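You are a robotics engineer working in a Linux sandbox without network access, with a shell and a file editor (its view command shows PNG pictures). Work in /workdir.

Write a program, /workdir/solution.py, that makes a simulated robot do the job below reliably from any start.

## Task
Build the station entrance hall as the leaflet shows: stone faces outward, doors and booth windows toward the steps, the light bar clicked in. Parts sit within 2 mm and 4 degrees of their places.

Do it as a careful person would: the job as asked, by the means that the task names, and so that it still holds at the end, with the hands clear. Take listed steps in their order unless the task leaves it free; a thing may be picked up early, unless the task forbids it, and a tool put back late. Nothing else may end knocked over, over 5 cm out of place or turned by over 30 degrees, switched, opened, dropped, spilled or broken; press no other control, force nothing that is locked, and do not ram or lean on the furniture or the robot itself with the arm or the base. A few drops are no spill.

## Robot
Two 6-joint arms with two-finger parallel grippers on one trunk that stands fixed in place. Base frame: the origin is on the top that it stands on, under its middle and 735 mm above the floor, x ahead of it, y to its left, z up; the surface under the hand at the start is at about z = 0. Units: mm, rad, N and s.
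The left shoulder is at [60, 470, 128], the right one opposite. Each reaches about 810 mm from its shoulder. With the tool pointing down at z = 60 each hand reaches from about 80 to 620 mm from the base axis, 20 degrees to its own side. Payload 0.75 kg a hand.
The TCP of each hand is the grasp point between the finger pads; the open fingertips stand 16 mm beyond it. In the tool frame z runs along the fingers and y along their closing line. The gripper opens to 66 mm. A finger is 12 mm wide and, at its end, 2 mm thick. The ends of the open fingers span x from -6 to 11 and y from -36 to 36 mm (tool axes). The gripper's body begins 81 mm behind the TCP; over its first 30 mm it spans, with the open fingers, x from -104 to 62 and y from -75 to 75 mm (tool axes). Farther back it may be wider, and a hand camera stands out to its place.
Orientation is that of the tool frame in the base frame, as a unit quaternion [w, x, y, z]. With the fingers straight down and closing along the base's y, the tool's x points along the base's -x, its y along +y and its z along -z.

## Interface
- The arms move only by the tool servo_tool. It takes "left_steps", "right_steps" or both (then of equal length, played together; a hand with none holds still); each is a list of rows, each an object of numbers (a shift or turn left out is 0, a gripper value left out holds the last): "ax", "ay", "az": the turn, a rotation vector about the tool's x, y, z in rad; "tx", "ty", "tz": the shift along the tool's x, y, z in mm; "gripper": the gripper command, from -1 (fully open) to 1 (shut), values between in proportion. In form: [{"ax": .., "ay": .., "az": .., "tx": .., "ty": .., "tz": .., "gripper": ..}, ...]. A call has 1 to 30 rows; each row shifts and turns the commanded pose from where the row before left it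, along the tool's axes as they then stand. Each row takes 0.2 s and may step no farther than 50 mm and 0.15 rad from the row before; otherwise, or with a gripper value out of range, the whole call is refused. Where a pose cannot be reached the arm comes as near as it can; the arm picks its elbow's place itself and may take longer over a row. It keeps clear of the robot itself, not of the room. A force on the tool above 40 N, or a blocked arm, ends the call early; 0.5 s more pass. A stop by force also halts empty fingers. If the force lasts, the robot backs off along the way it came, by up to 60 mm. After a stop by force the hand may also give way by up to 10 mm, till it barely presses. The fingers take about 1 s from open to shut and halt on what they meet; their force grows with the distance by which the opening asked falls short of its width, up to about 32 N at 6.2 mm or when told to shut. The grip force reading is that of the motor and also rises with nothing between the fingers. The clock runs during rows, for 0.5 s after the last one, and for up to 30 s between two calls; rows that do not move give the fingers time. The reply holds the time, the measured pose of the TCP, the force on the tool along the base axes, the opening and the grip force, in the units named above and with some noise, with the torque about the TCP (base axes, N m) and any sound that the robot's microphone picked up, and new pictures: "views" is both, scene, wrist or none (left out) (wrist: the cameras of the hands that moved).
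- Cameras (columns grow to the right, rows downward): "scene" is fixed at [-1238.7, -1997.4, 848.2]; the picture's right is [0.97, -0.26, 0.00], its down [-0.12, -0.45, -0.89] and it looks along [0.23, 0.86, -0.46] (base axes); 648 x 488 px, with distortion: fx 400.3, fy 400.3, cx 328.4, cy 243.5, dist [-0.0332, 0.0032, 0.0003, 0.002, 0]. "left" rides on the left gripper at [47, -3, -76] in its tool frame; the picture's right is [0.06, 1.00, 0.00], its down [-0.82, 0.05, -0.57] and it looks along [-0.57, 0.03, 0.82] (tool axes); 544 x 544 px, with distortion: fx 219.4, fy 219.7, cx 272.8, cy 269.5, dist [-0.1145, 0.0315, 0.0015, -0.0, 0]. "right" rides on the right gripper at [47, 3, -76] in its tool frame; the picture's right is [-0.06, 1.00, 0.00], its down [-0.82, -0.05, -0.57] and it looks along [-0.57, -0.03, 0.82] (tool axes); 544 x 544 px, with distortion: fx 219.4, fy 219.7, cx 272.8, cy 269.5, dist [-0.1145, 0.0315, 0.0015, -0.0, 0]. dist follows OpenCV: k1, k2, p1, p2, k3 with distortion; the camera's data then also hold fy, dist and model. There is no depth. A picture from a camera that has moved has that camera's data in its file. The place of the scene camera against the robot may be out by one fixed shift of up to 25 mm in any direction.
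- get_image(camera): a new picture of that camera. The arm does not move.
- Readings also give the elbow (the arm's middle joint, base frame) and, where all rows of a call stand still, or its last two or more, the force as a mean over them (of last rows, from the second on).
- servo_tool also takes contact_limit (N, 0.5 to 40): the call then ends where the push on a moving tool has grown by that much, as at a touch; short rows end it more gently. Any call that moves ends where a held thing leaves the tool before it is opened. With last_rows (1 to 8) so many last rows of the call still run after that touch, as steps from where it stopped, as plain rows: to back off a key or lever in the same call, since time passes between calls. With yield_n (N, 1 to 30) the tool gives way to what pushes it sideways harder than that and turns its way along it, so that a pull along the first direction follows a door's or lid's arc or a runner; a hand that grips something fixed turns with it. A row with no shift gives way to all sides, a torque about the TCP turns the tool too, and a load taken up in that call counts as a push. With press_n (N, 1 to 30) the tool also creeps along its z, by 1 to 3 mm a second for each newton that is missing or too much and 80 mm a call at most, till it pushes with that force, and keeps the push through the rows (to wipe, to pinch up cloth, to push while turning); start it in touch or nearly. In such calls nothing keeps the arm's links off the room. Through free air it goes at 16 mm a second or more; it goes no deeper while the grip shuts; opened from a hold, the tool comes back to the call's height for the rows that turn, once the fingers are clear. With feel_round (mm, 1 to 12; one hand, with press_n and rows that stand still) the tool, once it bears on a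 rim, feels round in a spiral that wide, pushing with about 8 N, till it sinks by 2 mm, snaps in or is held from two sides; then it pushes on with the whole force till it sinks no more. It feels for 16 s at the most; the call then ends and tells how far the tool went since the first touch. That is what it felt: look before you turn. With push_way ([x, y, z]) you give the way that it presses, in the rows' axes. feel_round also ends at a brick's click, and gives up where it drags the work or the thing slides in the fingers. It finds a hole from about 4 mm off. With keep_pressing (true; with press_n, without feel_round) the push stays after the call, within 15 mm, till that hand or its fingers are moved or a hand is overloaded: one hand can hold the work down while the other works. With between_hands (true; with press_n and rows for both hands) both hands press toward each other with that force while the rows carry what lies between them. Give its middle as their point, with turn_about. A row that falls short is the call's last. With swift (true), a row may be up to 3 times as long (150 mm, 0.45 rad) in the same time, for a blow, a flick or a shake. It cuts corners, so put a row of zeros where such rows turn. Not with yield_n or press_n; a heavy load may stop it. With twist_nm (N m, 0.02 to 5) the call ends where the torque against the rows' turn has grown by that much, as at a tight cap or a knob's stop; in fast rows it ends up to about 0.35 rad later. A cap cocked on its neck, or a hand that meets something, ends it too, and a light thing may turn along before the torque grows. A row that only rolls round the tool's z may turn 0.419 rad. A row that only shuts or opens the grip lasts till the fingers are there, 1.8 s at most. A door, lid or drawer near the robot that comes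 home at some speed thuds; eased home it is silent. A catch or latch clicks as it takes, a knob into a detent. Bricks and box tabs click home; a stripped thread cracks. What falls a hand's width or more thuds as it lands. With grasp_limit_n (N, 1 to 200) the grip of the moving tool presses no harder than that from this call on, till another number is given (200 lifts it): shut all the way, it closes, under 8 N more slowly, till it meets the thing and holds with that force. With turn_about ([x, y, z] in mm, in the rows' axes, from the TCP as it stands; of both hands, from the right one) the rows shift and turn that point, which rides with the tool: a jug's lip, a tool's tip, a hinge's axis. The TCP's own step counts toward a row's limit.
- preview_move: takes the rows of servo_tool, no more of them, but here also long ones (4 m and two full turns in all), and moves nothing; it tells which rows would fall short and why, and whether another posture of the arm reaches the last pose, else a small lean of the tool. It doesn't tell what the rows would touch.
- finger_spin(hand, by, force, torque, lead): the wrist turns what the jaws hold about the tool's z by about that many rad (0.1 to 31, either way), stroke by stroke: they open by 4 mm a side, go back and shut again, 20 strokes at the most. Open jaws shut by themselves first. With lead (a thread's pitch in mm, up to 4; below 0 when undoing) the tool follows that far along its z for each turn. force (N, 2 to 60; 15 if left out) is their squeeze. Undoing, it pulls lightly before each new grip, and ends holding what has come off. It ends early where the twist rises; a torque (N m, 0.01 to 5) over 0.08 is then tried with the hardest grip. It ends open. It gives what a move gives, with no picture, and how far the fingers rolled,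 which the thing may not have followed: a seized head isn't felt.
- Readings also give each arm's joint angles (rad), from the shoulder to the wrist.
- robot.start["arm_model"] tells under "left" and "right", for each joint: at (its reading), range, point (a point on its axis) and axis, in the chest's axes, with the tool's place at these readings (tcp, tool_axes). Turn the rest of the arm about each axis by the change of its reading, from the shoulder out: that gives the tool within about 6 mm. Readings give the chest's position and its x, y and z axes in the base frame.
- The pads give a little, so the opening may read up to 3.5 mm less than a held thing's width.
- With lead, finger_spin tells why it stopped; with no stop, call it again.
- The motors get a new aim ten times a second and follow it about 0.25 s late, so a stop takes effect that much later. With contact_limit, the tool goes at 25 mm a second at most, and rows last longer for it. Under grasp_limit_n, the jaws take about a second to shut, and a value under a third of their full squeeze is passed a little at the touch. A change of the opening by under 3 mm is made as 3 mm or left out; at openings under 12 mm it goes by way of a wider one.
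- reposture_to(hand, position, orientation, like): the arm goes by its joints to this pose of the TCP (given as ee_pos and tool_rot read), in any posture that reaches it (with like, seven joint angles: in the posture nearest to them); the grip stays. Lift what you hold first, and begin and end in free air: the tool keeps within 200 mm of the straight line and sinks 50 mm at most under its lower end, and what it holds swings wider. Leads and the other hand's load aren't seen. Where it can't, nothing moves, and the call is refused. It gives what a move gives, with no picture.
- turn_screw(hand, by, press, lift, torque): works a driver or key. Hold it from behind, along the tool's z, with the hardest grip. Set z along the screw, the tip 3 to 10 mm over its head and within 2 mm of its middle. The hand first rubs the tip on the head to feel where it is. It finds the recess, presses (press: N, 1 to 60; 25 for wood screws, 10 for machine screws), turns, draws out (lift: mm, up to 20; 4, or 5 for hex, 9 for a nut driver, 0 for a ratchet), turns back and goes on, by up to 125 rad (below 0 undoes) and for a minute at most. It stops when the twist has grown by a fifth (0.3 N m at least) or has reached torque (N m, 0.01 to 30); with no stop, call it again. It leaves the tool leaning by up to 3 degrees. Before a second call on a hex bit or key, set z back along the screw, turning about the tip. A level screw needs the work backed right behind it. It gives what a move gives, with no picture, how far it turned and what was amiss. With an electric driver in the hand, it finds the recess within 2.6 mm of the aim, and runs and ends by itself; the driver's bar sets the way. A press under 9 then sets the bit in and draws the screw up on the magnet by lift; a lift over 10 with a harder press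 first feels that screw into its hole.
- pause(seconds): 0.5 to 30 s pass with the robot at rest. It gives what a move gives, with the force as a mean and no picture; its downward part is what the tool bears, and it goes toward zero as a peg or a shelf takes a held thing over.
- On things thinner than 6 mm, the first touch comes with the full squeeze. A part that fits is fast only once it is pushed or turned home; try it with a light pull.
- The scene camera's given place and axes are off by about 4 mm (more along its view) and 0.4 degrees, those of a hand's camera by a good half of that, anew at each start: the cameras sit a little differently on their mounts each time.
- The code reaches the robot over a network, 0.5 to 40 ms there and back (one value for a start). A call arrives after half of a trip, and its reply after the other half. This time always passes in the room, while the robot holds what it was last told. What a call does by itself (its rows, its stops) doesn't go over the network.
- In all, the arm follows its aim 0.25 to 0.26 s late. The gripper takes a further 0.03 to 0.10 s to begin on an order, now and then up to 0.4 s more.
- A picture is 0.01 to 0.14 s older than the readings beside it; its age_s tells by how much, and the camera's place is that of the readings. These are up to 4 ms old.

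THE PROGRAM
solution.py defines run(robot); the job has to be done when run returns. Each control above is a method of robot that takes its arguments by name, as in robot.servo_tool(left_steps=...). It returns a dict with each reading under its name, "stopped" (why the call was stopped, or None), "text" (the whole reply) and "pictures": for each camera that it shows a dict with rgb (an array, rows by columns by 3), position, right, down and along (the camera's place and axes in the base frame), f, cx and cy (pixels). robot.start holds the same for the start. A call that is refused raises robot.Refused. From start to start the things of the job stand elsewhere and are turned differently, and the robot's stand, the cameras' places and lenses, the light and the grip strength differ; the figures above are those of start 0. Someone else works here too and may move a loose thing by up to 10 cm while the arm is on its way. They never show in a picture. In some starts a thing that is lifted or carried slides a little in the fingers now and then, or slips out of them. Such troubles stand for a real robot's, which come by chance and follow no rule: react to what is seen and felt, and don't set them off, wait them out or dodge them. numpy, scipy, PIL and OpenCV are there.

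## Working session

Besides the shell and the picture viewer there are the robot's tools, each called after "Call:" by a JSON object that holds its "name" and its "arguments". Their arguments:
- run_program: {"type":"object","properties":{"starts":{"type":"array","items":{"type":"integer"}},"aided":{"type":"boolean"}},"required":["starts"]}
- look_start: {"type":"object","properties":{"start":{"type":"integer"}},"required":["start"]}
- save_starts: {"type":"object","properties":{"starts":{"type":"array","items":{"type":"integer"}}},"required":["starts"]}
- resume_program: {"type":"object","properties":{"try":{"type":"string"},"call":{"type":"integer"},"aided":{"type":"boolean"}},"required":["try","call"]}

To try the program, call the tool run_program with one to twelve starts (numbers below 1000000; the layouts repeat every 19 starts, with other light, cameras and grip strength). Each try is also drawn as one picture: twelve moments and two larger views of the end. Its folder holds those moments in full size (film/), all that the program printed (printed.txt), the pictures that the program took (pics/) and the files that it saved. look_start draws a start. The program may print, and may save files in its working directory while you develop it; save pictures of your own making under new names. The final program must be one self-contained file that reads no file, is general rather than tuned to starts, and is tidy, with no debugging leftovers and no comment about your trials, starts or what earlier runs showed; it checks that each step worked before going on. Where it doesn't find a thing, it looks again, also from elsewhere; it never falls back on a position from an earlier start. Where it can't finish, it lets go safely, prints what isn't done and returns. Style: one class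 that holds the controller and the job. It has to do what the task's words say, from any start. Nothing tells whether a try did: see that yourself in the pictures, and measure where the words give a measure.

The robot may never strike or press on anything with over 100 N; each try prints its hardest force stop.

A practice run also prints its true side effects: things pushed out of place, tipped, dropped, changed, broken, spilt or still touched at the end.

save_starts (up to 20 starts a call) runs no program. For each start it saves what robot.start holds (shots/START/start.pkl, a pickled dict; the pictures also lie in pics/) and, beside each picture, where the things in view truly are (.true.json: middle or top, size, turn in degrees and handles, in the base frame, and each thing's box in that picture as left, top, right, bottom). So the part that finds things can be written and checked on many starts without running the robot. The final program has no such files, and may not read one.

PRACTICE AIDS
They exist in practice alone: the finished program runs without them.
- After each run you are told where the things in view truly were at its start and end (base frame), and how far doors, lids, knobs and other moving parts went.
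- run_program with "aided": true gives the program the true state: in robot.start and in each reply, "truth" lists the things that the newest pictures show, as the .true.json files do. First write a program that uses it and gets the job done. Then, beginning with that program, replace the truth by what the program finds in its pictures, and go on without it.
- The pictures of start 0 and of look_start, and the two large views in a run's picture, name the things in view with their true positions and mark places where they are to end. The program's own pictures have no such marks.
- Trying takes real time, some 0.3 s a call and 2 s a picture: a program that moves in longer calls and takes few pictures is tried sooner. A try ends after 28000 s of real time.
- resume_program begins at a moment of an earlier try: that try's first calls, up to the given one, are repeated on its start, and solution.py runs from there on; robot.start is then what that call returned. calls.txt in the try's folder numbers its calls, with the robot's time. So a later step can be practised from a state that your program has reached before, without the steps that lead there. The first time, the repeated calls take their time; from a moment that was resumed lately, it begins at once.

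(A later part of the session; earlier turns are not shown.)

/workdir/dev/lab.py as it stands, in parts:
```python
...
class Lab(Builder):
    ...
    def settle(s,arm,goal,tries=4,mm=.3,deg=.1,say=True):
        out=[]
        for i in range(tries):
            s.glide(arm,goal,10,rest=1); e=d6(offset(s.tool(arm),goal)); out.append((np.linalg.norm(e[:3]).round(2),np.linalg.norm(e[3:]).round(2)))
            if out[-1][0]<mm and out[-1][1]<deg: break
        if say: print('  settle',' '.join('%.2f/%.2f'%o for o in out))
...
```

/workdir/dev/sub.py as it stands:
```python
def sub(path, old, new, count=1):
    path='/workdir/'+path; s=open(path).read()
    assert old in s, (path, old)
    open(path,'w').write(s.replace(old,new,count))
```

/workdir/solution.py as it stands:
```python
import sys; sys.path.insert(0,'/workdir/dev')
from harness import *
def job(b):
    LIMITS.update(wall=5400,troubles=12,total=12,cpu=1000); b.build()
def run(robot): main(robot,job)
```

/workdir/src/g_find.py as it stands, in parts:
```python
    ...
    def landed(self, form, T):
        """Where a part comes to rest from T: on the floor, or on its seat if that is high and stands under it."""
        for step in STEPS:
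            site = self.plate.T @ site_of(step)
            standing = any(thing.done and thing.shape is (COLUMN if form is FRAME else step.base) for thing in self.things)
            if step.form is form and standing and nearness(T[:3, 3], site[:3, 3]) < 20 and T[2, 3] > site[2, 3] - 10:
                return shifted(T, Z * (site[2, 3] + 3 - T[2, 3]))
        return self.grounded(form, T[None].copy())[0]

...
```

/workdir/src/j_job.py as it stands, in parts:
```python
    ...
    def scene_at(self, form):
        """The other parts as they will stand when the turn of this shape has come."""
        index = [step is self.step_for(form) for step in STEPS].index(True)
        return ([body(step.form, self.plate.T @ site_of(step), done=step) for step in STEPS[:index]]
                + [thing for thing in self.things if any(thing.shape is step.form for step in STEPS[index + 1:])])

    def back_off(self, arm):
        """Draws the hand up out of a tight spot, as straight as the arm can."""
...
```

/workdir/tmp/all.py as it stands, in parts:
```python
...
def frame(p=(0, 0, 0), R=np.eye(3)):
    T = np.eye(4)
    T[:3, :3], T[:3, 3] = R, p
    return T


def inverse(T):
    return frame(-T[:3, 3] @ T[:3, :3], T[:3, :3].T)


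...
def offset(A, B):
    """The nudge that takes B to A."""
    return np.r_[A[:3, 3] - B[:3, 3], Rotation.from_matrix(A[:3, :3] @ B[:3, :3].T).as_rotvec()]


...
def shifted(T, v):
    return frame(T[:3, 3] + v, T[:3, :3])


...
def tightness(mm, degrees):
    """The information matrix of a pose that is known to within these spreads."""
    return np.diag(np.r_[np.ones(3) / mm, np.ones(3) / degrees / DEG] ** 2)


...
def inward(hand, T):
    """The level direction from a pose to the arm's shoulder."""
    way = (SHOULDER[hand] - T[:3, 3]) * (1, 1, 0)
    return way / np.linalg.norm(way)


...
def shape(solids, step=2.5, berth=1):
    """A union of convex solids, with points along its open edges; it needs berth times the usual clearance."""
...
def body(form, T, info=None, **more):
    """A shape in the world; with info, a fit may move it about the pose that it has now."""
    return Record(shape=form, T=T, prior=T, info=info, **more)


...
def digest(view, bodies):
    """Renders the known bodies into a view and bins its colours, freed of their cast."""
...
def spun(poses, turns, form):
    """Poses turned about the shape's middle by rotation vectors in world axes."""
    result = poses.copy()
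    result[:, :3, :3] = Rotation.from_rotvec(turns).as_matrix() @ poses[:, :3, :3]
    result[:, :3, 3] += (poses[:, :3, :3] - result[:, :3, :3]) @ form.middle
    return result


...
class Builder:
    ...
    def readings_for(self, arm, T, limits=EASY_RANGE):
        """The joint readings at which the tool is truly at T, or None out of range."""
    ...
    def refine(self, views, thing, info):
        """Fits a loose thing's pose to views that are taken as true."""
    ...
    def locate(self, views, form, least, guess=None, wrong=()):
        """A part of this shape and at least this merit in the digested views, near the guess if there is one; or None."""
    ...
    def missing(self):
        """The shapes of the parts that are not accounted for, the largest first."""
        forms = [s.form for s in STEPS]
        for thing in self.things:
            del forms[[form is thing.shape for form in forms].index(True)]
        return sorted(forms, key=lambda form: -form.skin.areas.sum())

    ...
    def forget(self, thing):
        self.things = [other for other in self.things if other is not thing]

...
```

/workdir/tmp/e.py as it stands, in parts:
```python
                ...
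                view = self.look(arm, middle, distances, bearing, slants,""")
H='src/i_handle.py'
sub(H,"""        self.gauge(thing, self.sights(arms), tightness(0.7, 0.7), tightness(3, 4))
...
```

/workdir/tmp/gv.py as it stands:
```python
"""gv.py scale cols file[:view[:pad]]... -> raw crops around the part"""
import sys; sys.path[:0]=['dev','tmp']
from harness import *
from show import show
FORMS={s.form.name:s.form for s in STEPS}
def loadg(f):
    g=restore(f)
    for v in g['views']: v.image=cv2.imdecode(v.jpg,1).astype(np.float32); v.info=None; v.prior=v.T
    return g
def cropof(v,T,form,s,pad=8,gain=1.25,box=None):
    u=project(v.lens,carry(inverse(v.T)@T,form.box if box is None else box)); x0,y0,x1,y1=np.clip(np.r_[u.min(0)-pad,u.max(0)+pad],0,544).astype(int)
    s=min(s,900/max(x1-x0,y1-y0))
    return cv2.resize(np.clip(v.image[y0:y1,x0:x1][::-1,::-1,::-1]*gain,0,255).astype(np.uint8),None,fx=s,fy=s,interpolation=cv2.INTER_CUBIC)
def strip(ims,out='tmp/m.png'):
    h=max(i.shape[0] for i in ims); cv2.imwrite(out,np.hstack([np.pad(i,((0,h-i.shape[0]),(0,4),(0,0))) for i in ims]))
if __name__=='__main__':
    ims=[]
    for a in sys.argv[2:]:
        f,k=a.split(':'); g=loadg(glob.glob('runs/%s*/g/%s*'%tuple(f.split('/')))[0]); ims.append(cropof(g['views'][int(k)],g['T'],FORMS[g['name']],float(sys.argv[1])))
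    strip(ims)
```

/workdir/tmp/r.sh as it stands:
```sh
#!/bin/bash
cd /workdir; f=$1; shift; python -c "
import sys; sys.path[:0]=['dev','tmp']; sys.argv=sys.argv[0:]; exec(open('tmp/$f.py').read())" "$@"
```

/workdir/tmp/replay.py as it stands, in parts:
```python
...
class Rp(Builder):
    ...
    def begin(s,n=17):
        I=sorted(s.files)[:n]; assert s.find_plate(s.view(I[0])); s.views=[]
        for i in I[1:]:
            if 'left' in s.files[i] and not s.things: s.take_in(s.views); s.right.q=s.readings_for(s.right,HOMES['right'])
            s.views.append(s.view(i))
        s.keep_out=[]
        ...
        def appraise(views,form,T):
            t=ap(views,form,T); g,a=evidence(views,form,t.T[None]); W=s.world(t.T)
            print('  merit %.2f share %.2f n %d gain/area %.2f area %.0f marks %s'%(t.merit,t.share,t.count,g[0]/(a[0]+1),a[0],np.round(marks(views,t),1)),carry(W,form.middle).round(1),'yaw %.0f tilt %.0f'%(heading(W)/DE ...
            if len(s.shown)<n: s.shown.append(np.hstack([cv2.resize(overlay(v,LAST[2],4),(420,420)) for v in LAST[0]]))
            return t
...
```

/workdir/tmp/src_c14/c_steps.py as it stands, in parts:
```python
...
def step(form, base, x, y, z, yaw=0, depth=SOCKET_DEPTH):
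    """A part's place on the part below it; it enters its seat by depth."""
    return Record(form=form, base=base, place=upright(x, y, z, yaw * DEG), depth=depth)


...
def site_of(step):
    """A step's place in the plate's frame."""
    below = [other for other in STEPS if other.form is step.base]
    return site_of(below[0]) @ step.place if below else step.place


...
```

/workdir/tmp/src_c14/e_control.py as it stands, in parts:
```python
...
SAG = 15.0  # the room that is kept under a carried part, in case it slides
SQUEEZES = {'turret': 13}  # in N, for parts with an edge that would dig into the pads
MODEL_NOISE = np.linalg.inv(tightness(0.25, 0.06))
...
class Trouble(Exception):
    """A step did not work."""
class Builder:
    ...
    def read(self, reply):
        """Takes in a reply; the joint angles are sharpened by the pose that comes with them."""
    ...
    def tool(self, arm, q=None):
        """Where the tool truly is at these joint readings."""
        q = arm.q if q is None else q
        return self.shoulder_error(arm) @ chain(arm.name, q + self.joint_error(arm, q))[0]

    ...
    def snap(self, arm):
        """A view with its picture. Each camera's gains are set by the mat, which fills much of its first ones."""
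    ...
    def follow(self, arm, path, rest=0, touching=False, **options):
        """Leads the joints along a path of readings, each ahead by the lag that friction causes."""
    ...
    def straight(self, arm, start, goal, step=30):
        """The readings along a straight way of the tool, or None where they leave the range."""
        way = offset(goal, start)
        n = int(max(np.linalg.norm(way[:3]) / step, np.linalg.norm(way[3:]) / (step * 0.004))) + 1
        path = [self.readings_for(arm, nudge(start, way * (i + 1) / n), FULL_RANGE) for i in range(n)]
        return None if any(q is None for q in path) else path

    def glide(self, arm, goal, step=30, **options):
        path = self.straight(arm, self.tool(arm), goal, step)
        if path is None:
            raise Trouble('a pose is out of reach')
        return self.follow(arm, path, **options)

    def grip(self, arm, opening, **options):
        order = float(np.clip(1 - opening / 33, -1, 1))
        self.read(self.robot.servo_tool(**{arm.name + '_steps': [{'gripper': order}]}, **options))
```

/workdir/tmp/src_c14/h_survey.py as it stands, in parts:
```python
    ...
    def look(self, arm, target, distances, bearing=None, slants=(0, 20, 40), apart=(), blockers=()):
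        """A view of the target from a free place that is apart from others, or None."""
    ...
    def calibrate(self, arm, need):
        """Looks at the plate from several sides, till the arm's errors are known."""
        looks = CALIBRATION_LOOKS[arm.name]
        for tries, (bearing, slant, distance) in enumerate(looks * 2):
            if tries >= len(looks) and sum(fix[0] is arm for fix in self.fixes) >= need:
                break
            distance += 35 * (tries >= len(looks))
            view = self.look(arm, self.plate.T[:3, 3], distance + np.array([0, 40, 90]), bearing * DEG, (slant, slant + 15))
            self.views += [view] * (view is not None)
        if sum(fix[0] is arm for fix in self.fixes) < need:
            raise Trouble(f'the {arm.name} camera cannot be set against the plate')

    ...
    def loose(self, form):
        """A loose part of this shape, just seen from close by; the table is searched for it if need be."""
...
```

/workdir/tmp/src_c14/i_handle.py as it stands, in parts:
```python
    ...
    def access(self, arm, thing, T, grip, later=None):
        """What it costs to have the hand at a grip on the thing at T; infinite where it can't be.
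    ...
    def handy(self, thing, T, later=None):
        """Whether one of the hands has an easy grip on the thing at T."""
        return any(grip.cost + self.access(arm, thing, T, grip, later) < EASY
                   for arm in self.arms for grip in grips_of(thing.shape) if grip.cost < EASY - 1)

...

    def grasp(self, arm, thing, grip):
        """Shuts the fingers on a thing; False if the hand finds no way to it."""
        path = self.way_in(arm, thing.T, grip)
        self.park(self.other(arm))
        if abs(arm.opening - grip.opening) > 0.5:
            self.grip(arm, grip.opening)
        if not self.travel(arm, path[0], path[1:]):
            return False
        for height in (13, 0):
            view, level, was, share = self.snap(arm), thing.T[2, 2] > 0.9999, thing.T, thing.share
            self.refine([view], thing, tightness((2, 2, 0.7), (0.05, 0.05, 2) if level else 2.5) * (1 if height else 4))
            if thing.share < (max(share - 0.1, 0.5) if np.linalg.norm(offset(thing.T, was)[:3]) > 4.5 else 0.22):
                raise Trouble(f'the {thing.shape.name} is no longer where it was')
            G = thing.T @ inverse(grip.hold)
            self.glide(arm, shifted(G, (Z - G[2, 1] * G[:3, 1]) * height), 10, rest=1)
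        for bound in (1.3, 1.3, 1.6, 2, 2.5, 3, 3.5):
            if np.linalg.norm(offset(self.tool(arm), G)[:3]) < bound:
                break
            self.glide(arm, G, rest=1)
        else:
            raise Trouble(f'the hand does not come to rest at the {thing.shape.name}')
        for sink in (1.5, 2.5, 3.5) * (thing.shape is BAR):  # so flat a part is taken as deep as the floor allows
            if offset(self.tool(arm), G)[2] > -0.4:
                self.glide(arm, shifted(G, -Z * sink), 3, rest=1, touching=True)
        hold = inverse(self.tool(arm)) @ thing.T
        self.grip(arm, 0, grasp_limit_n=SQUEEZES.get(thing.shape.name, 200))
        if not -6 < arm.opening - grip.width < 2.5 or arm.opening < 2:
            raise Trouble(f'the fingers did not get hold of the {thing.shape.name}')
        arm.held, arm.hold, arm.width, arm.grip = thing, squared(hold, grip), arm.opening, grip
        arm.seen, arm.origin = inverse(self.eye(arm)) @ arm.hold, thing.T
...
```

```bash
cd /workdir && python - <<'E'
import sys; sys.path.insert(0,'dev')
from sub import sub
sub('src/i_handle.py','''    def grasp(self, arm, thing, grip):
''','''    def settle(self, arm, T, bounds):
        """Leads the empty hand to T till it rests within one of these bounds in turn; False if it never does."""
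        for bound in bounds:
            self.glide(arm, T, 10, rest=1)
            if arm.force[2] > BUMP:
                self.back_off(arm)
                raise Trouble('a finger has met something')
            if np.linalg.norm(offset(self.tool(arm), T)[:3]) < bound:
                return True
        return False

    def sight_grip(self, arm, thing, grip, trust):
        """Looks at a thing that is about to be taken; returns the tool's pose for the grip."""
        view, level, was, share = self.snap(arm), thing.T[2, 2] > 0.9999, thing.T, thing.share
        self.refine([view], thing, trust * tightness((2, 2, 0.7), (0.05, 0.05, 2) if level else 2.5))
        if thing.share < (max(share - 0.1, 0.5) if np.linalg.norm(offset(thing.T, was)[:3]) > 4.5 else 0.22):
            raise Trouble(f'the {thing.shape.name} is no longer where it was')
        return thing.T @ inverse(grip.hold)

    def grasp(self, arm, thing, grip):
''')
s=open('src/i_handle.py').read()
a=s.index("        for height in (13, 0):\n"); b=s.index("        for sink in (1.5")
s=s[:a]+'''        G = self.sight_grip(arm, thing, grip, 1)
        for height, bounds in ((27, (2, 2.5, 3, 3.5)), (13, (3, 4))):
            self.settle(arm, shifted(G, (Z - G[2, 1] * G[:3, 1]) * height), bounds)
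        G = self.sight_grip(arm, thing, grip, 4)
        if not self.settle(arm, G, (1.3, 1.3, 1.6, 2, 2.5, 3, 3.5, 4)):
            raise Trouble(f'the hand does not come to rest at the {thing.shape.name}')
'''+s[b:]
open('src/i_handle.py','w').write(s)
sub('src/e_control.py','''        path = self.straight(arm, self.tool(arm), goal, step)
        if path is None:
            raise Trouble('a pose is out of reach')
        return self.follow(arm, path, **options)
''','''        """Takes the tool straight to the goal, or just short of it at the arm's full stretch."""
        for short in (0, 3):
            path = self.straight(arm, self.tool(arm), shifted(goal, inward(arm.name, goal) * short), step)
            if path is not None:
                return self.follow(arm, path, **options)
        raise Trouble('a pose is out of reach')
''')
sub('src/e_control.py','''SQUEEZES = {''','''BUMP = 10.0  # in N: an empty hand that is pushed up harder than this has met something
SQUEEZES = {''')
E
cat dev/build.py; python dev/build.py; python -m py_compile solution.py; awk 'length>120{print FILENAME": "FNR": "length}' solution.py; python -m pyflakes solution.py 2>&1 | head; grep -n "trials" solution.py src/*
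```

```text
"""src/* -> solution.py"""
import glob,re
s=''.join(open(f).read() for f in sorted(glob.glob('/workdir/src/[a-y]_*.py')))
def cut(a,b=''):
    global s
    assert s.count(a)==1,(a,s.count(a)); s=s.replace(a,b)
cut('class Trouble(Exception):\n    """A step did not work."""\n\n\n')
cut('        self.trials = tries, gains / (areas.mean() + 1)\n')
cut('trial.lines = fit(','fit(')
cut('if item.info is not None else None\n    return lines\n','if item.info is not None else None\n')
s=s.replace('Trouble','RuntimeError')
s=re.sub(r'\n+(?=    # ---- )','\n\n',s)
s=re.sub(r'(?m)^(    .*)\n+(?=# )',r'\1\n\n\n',s)
s=re.sub(r'\n{4,}','\n\n\n',s)
open('/workdir/solution.py','w').write(s)
solution.py: 475: 127
solution.py: 602: 123
solution.py: 1127: 125
solution.py: 1198: 123
solution.py: 1209: 121
solution.py: 1316: 122
solution.py: 1372: 124
solution.py: 1423: 125
solution.py: 1546: 126
solution.py: 1832: 123
solution.py: 1894: 122
solution.py: 1927: 121
python3.13: No module named pyflakes
src/i_handle.py:212:        self.trials = tries, gains / (areas.mean() + 1)
```

```bash
cd /workdir && awk 'length>120{print FILENAME":"FNR; print; getline; print}' src/*.py
```

```text
src/c_steps.py:45
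                    grips.append(Record(hold=inverse(H), point=np.array(point), axis=side * axis, width=width, opening=opening,
                                        cost=cost + 3 * min(abs(pitch), 1) ** 2 + 0.6 * less + 6 * abs(askew)))
src/d_vision.py:73
    slope = np.linalg.norm(after - before, axis=2) * (np.einsum('nkc,enc->enk', after - before, line.extremes) >= 0).any(0)
    a, b, c = slope[:, :-2], slope[:, 1:-1], slope[:, 2:]
src/f_plan.py:58
            stops += [Record(q=via, rise=rise, end=T) for rise in rises for via in [self.readings_for(arm, shifted(T, rise))]
                      if via is not None and np.abs(via - q).max() < 1.5]
src/g_find.py:23
            standing = any(thing.done and thing.shape is (COLUMN if form is FRAME else step.base) for thing in self.things)
            if step.form is form and standing and nearness(T[:3, 3], site[:3, 3]) < 20 and T[2, 3] > site[2, 3] - 10:
src/g_find.py:34
        poses = spun(np.tile(frame() if rest is None else frame(R=rest), (n, 1, 1)), rng.uniform(0, 7, (n, 1)) * Z, form)
        inner = form.middle + 0.8 * (rng.choice(form.skin.points, n) - form.middle)
src/g_find.py:141
        """A part of this shape and at least this merit in the digested views, near the guess if there is one; or None."""
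        wrong, near = list(wrong), None if guess is None else carry(guess, form.middle)
src/h_survey.py:35
            view = self.look(arm, self.plate.T[:3, 3], distance + np.array([0, 40, 90]), bearing * DEG, (slant, slant + 15))
            self.views += [view] * (view is not None)
src/h_survey.py:86
        """Two views of a part from close by, low ones of a tall part; the first one of the booth is at its front or back."""
        form, views, tall = thing.shape, [], abs(thing.T[2, 2]) * thing.shape.high[2] > 60
src/i_handle.py:73
                ends[id(grip)] = min(((self.access(self.right, thing, T, grip, later), T) for T in goals), key=lambda e: e[0])
            return ends[id(grip)]
src/i_handle.py:360
        """Looks again at a wall or column that has stopped showing in its place; if it was knocked, it counts as loose."""
        step, thing.done, thing.doubted, thing.T = thing.done, False, False, thing.place
src/j_job.py:47
        """Takes up a part and returns its place; or sets it down on a spare one, as always if early, and returns None."""
        form = thing.shape
src/j_job.py:80
        if any(thing.shape is form and not self.handy(thing, thing.T, self.scene_at(form)) and self.handy(thing, thing.T)
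               for thing in self.things):
```

```bash
cd /workdir && python - <<'E'
import sys; sys.path.insert(0,'dev')
from sub import sub
sub('src/c_steps.py',"""                    grips.append(Record(hold=inverse(H), point=np.array(point), axis=side * axis, width=width, opening=opening,
                                        cost=cost + 3 * min(abs(pitch), 1) ** 2 + 0.6 * less + 6 * abs(askew)))
""","""                    awkward = 3 * min(abs(pitch), 1) ** 2 + 0.6 * less + 6 * abs(askew)
                    grips.append(Record(hold=inverse(H), point=np.array(point), axis=side * axis, width=width,
                                        opening=opening, cost=cost + awkward))
""")
sub('src/d_vision.py',"""    slope = np.linalg.norm(after - before, axis=2) * (np.einsum('nkc,enc->enk', after - before, line.extremes) >= 0).any(0)
""","""    expected = (np.einsum('nkc,enc->enk', after - before, line.extremes) >= 0).any(0)
    slope = np.linalg.norm(after - before, axis=2) * expected
""")
sub('src/f_plan.py',"""            stops += [Record(q=via, rise=rise, end=T) for rise in rises for via in [self.readings_for(arm, shifted(T, rise))]
""","""            vias = [self.readings_for(arm, shifted(T, rise)) for rise in rises]
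            stops += [Record(q=via, rise=rise, end=T) for rise, via in zip(rises, vias)
""")
sub('src/g_find.py',"""            site = self.plate.T @ site_of(step)
            standing = any(thing.done and thing.shape is (COLUMN if form is FRAME else step.base) for thing in self.things)
""","""            site, support = self.plate.T @ site_of(step), COLUMN if form is FRAME else step.base
            standing = any(thing.done and thing.shape is support for thing in self.things)
""")
sub('src/g_find.py',"""        poses = spun(np.tile(frame() if rest is None else frame(R=rest), (n, 1, 1)), rng.uniform(0, 7, (n, 1)) * Z, form)
""","""        poses = np.tile(frame() if rest is None else frame(R=rest), (n, 1, 1))
        poses = spun(poses, rng.uniform(0, 7, (n, 1)) * Z, form)
""")
sub('src/g_find.py','''A part of this shape and at least this merit in the digested views, near the guess if there is one; or None.''','''A part of this shape and at least this merit in the digested views, near the guess if any; or None.''')
sub('src/h_survey.py',"""            distance += 35 * (tries >= len(looks))
            view = self.look(arm, self.plate.T[:3, 3], distance + np.array([0, 40, 90]), bearing * DEG, (slant, slant + 15))
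""","""            distances = distance + 35 * (tries >= len(looks)) + np.array([0, 40, 90])
            view = self.look(arm, self.plate.T[:3, 3], distances, bearing * DEG, (slant, slant + 15))
""")
sub('src/h_survey.py','''Two views of a part from close by, low ones of a tall part; the first one of the booth is at its front or back.''','''Two views of a part from close by: low ones of a tall part, and one at the booth's front or back.''')
sub('src/i_handle.py',"""                ends[id(grip)] = min(((self.access(self.right, thing, T, grip, later), T) for T in goals), key=lambda e: e[0])
""","""                costs = [(self.access(self.right, thing, T, grip, later), T) for T in goals]
                ends[id(grip)] = min(costs, key=lambda pair: pair[0])
""")
sub('src/i_handle.py','''Looks again at a wall or column that has stopped showing in its place; if it was knocked, it counts as loose.''','''Looks again at a wall or column that no longer shows in its place; a knocked one counts as loose.''')
sub('src/j_job.py','''Takes up a part and returns its place; or sets it down on a spare one, as always if early, and returns None.''','''Takes up a part and returns its place; or sets it on a spare one, as always if early, and returns None.''')
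sub('src/j_job.py',"""        if any(thing.shape is form and not self.handy(thing, thing.T, self.scene_at(form)) and self.handy(thing, thing.T)
               for thing in self.things):
""","""        if any(not self.handy(thing, thing.T, self.scene_at(form)) and self.handy(thing, thing.T)
               for thing in self.things if thing.shape is form):
""")
E
python dev/build.py; python -m py_compile solution.py; awk 'length>120{print FILENAME": "FNR": "length}' solution.py; wc -l solution.py; cat src/b_shapes.py | head -60; timeout 300 bash tmp/r.sh plan 9 14 | cut -c1-300; grep -n "print(\|open(\|import " solution.py
```

```text
1995 solution.py
# -------------------------------------------------------------------- shapes

(ANY, HIDDEN, MAT, TABLE, PLY, PAVING, PIT, STONE, WHITE, CREAM, SAND, SLATE, BROWN, GREEN, TEAL,
 GLASS, DIAL, ORANGE, DARK, RED, ICE, AMBER) = range(22)
COLOURS = np.array([
    (0, 0, 0), (0, 0, 0), (70, 100, 90), (183, 176, 144), (165, 150, 112), (166, 175, 172),
    (90, 96, 96), (175, 184, 166), (192, 202, 190), (208, 208, 170), (218, 220, 166),
    (98, 112, 116), (105, 76, 58), (85, 132, 96), (85, 150, 136), (48, 58, 60), (239, 239, 228),
    (185, 150, 108), (58, 63, 67), (120, 52, 30), (215, 230, 233), (222, 182, 76)], float)


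def box(xs, ys, zs, stuff):
    return np.array(list(product(xs, ys, zs)), float), stuff


def block(w, d, z0, z1, stuff, x=0, y=0):
    return box((x - w / 2, x + w / 2), (y - d / 2, y + d / 2), (z0, z1), stuff)


def lathe(rings, stuff, n=16):
    a = (np.arange(n) + 0.5) * 2 * np.pi / n
    return np.vstack([np.c_[r * np.cos(a), r * np.sin(a), np.full(n, z)] for r, z in rings]), stuff


def slab(w, d, z0, z1, stuff, holes):
    """A plate with holes (w, d, x, y), cut into boxes."""
    ys = sorted({-d / 2, d / 2} | {y + s * hd / 2 for _, hd, _, y in holes for s in (-1, 1)})
    boxes = []
    for y0, y1 in zip(ys, ys[1:]):
        cuts = [x + s * hw / 2 for hw, hd, x, y in holes for s in (-1, 1)
                if abs((y0 + y1) / 2 - y) < hd / 2]
        xs = [-w / 2] + sorted(cuts) + [w / 2]
        boxes += [box(span, (y0, y1), (z0, z1), stuff) for span in zip(xs[::2], xs[1::2])]
    return boxes


def shape(solids, step=2.5, berth=1):
    """A union of convex solids, with points along its open edges; it needs berth times the usual clearance."""
    planes, starts, stuffs, rows = [], [], [], []
    for corners, stuff in solids:
        hull = ConvexHull(corners)
        faces, face_of = np.unique(hull.equations.round(5), axis=0, return_inverse=True)
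        starts.append(len(planes))
        planes += list(faces)
        stuffs += [stuff] * len(faces)
        for i, k in product(range(len(face_of)), range(3)):
            j = hull.neighbors[i, k]
            if i < j and face_of[i] != face_of[j]:
                a, b = corners[np.delete(hull.simplices[i], k)]
                length = np.linalg.norm(b - a)
                n = max(1, int(length / step))
                rows += [np.r_[a + t * (b - a), (b - a) / n, faces[face_of[i], :3],
                               faces[face_of[j], :3]] for t in (np.arange(n) + 0.5) / n]
    corners = np.vstack([c for c, _ in solids])
    s = Record(planes=np.array(planes, np.float32), starts=np.array(starts), stuffs=np.array(stuffs),
               owner=np.repeat(np.arange(len(starts)), np.diff(np.r_[starts, len(planes)])),
               corners=corners, low=corners.min(0), high=corners.max(0), berth=berth)
    s.middle = (s.low + s.high) / 2
    p, along, n1, n2 = np.split(np.array(rows), 4, 1)
    free = (gap(s, p + 0.15 * (n1 - 0.6 * n2)) > 0) | (gap(s, p + 0.15 * (n2 - 0.6 * n1)) > 0)
9  bench(194 53 +z)r6>(218 -230 +z) booth(175 -4 -x)r4>(213 -234 -x) booth(213 -234 -x)r3! 25s
14  light(458 -300 +z)r0>(130 -208 +z) turre(318 86 +y)l1>(154 -182 +z) 17s
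6:from itertools import islice, product
7:from types import SimpleNamespace as Record
9:import cv2
10:import numpy as np
11:from scipy.spatial import ConvexHull
12:from scipy.spatial.transform import Rotation
1976:                print(f'Setback: {trouble}.')
1988:                print('Not done: the upper storeys stand off the middle of the plate.')
1991:            print(f'Not done: the {step.form.name} is not in its place.')
```

```bash
cd /workdir && cat > tmp/t2.py <<'E'
from replay import *
b=Rp('044_start104'); b.begin(); print([ (t.shape.name,round(t.merit,2)) for t in b.things if t.shape is BAR], len(b.things), b.missing())
keep=[t for t in b.things if any(t.shape is f for f in (ROOF,TURRET,DOME,BAR))]
b.things=keep+[body(s.form,b.plate.T@site_of(s),done=s,place=b.plate.T@site_of(s),base=b.plate,doubted=False,racked=False) for s in STEPS[:14]]
bar=[t for t in b.things if t.shape is BAR][0]; b.forget(bar)
for ids in ((877,880),(894,897)):
    views=[b.view(i) for i in ids]
    for v in views: digest(v,b.scenery+b.things)
    good=b.appraise(views,BAR,bar.T).T
    print(ids,[ '%.2f/%.2f'%(f.merit,f.T[2,2]) for roll in (0,90,135,180,-90) for f in [b.locate(views,BAR,0.36,spun(good[None],good[None,:3,0]*roll*DEG,BAR)[0])]])
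E
bash tmp/r.sh t2; python - <<'E'
import ast,builtins,sys
src=open('/workdir/solution.py').read(); t=ast.parse(src)
names=[n.id for n in ast.walk(t) if isinstance(n,ast.Name) and isinstance(n.ctx,ast.Load)]+[n.attr for n in ast.walk(t) if isinstance(n,ast.Attribute)]
defs=[n.name for n in ast.walk(t) if isinstance(n,(ast.FunctionDef,ast.ClassDef))]+[x.id for n in t.body if isinstance(n,ast.Assign) for y in n.targets for x in ast.walk(y) if isinstance(x,ast.Name)]
print('unused',[d for d in defs if d not in names]); print('classes',[n.name for n in ast.walk(t) if isinstance(n,ast.ClassDef)])
E
```

```text
[('light bar', np.float64(0.83))] 18 []
(877, 880) ['0.96/0.99', '0.96/0.99', '0.96/0.99', '0.96/0.99', '0.96/0.99']
(894, 897) ['0.92/0.99', '0.92/0.99', '0.92/0.99', '0.92/0.99', '0.92/0.99']
unused ['run', '__init__']
classes ['Builder']
```

```bash
cd /workdir && cp solution.py tmp/solution_046.py
```

```text
(no output)
```

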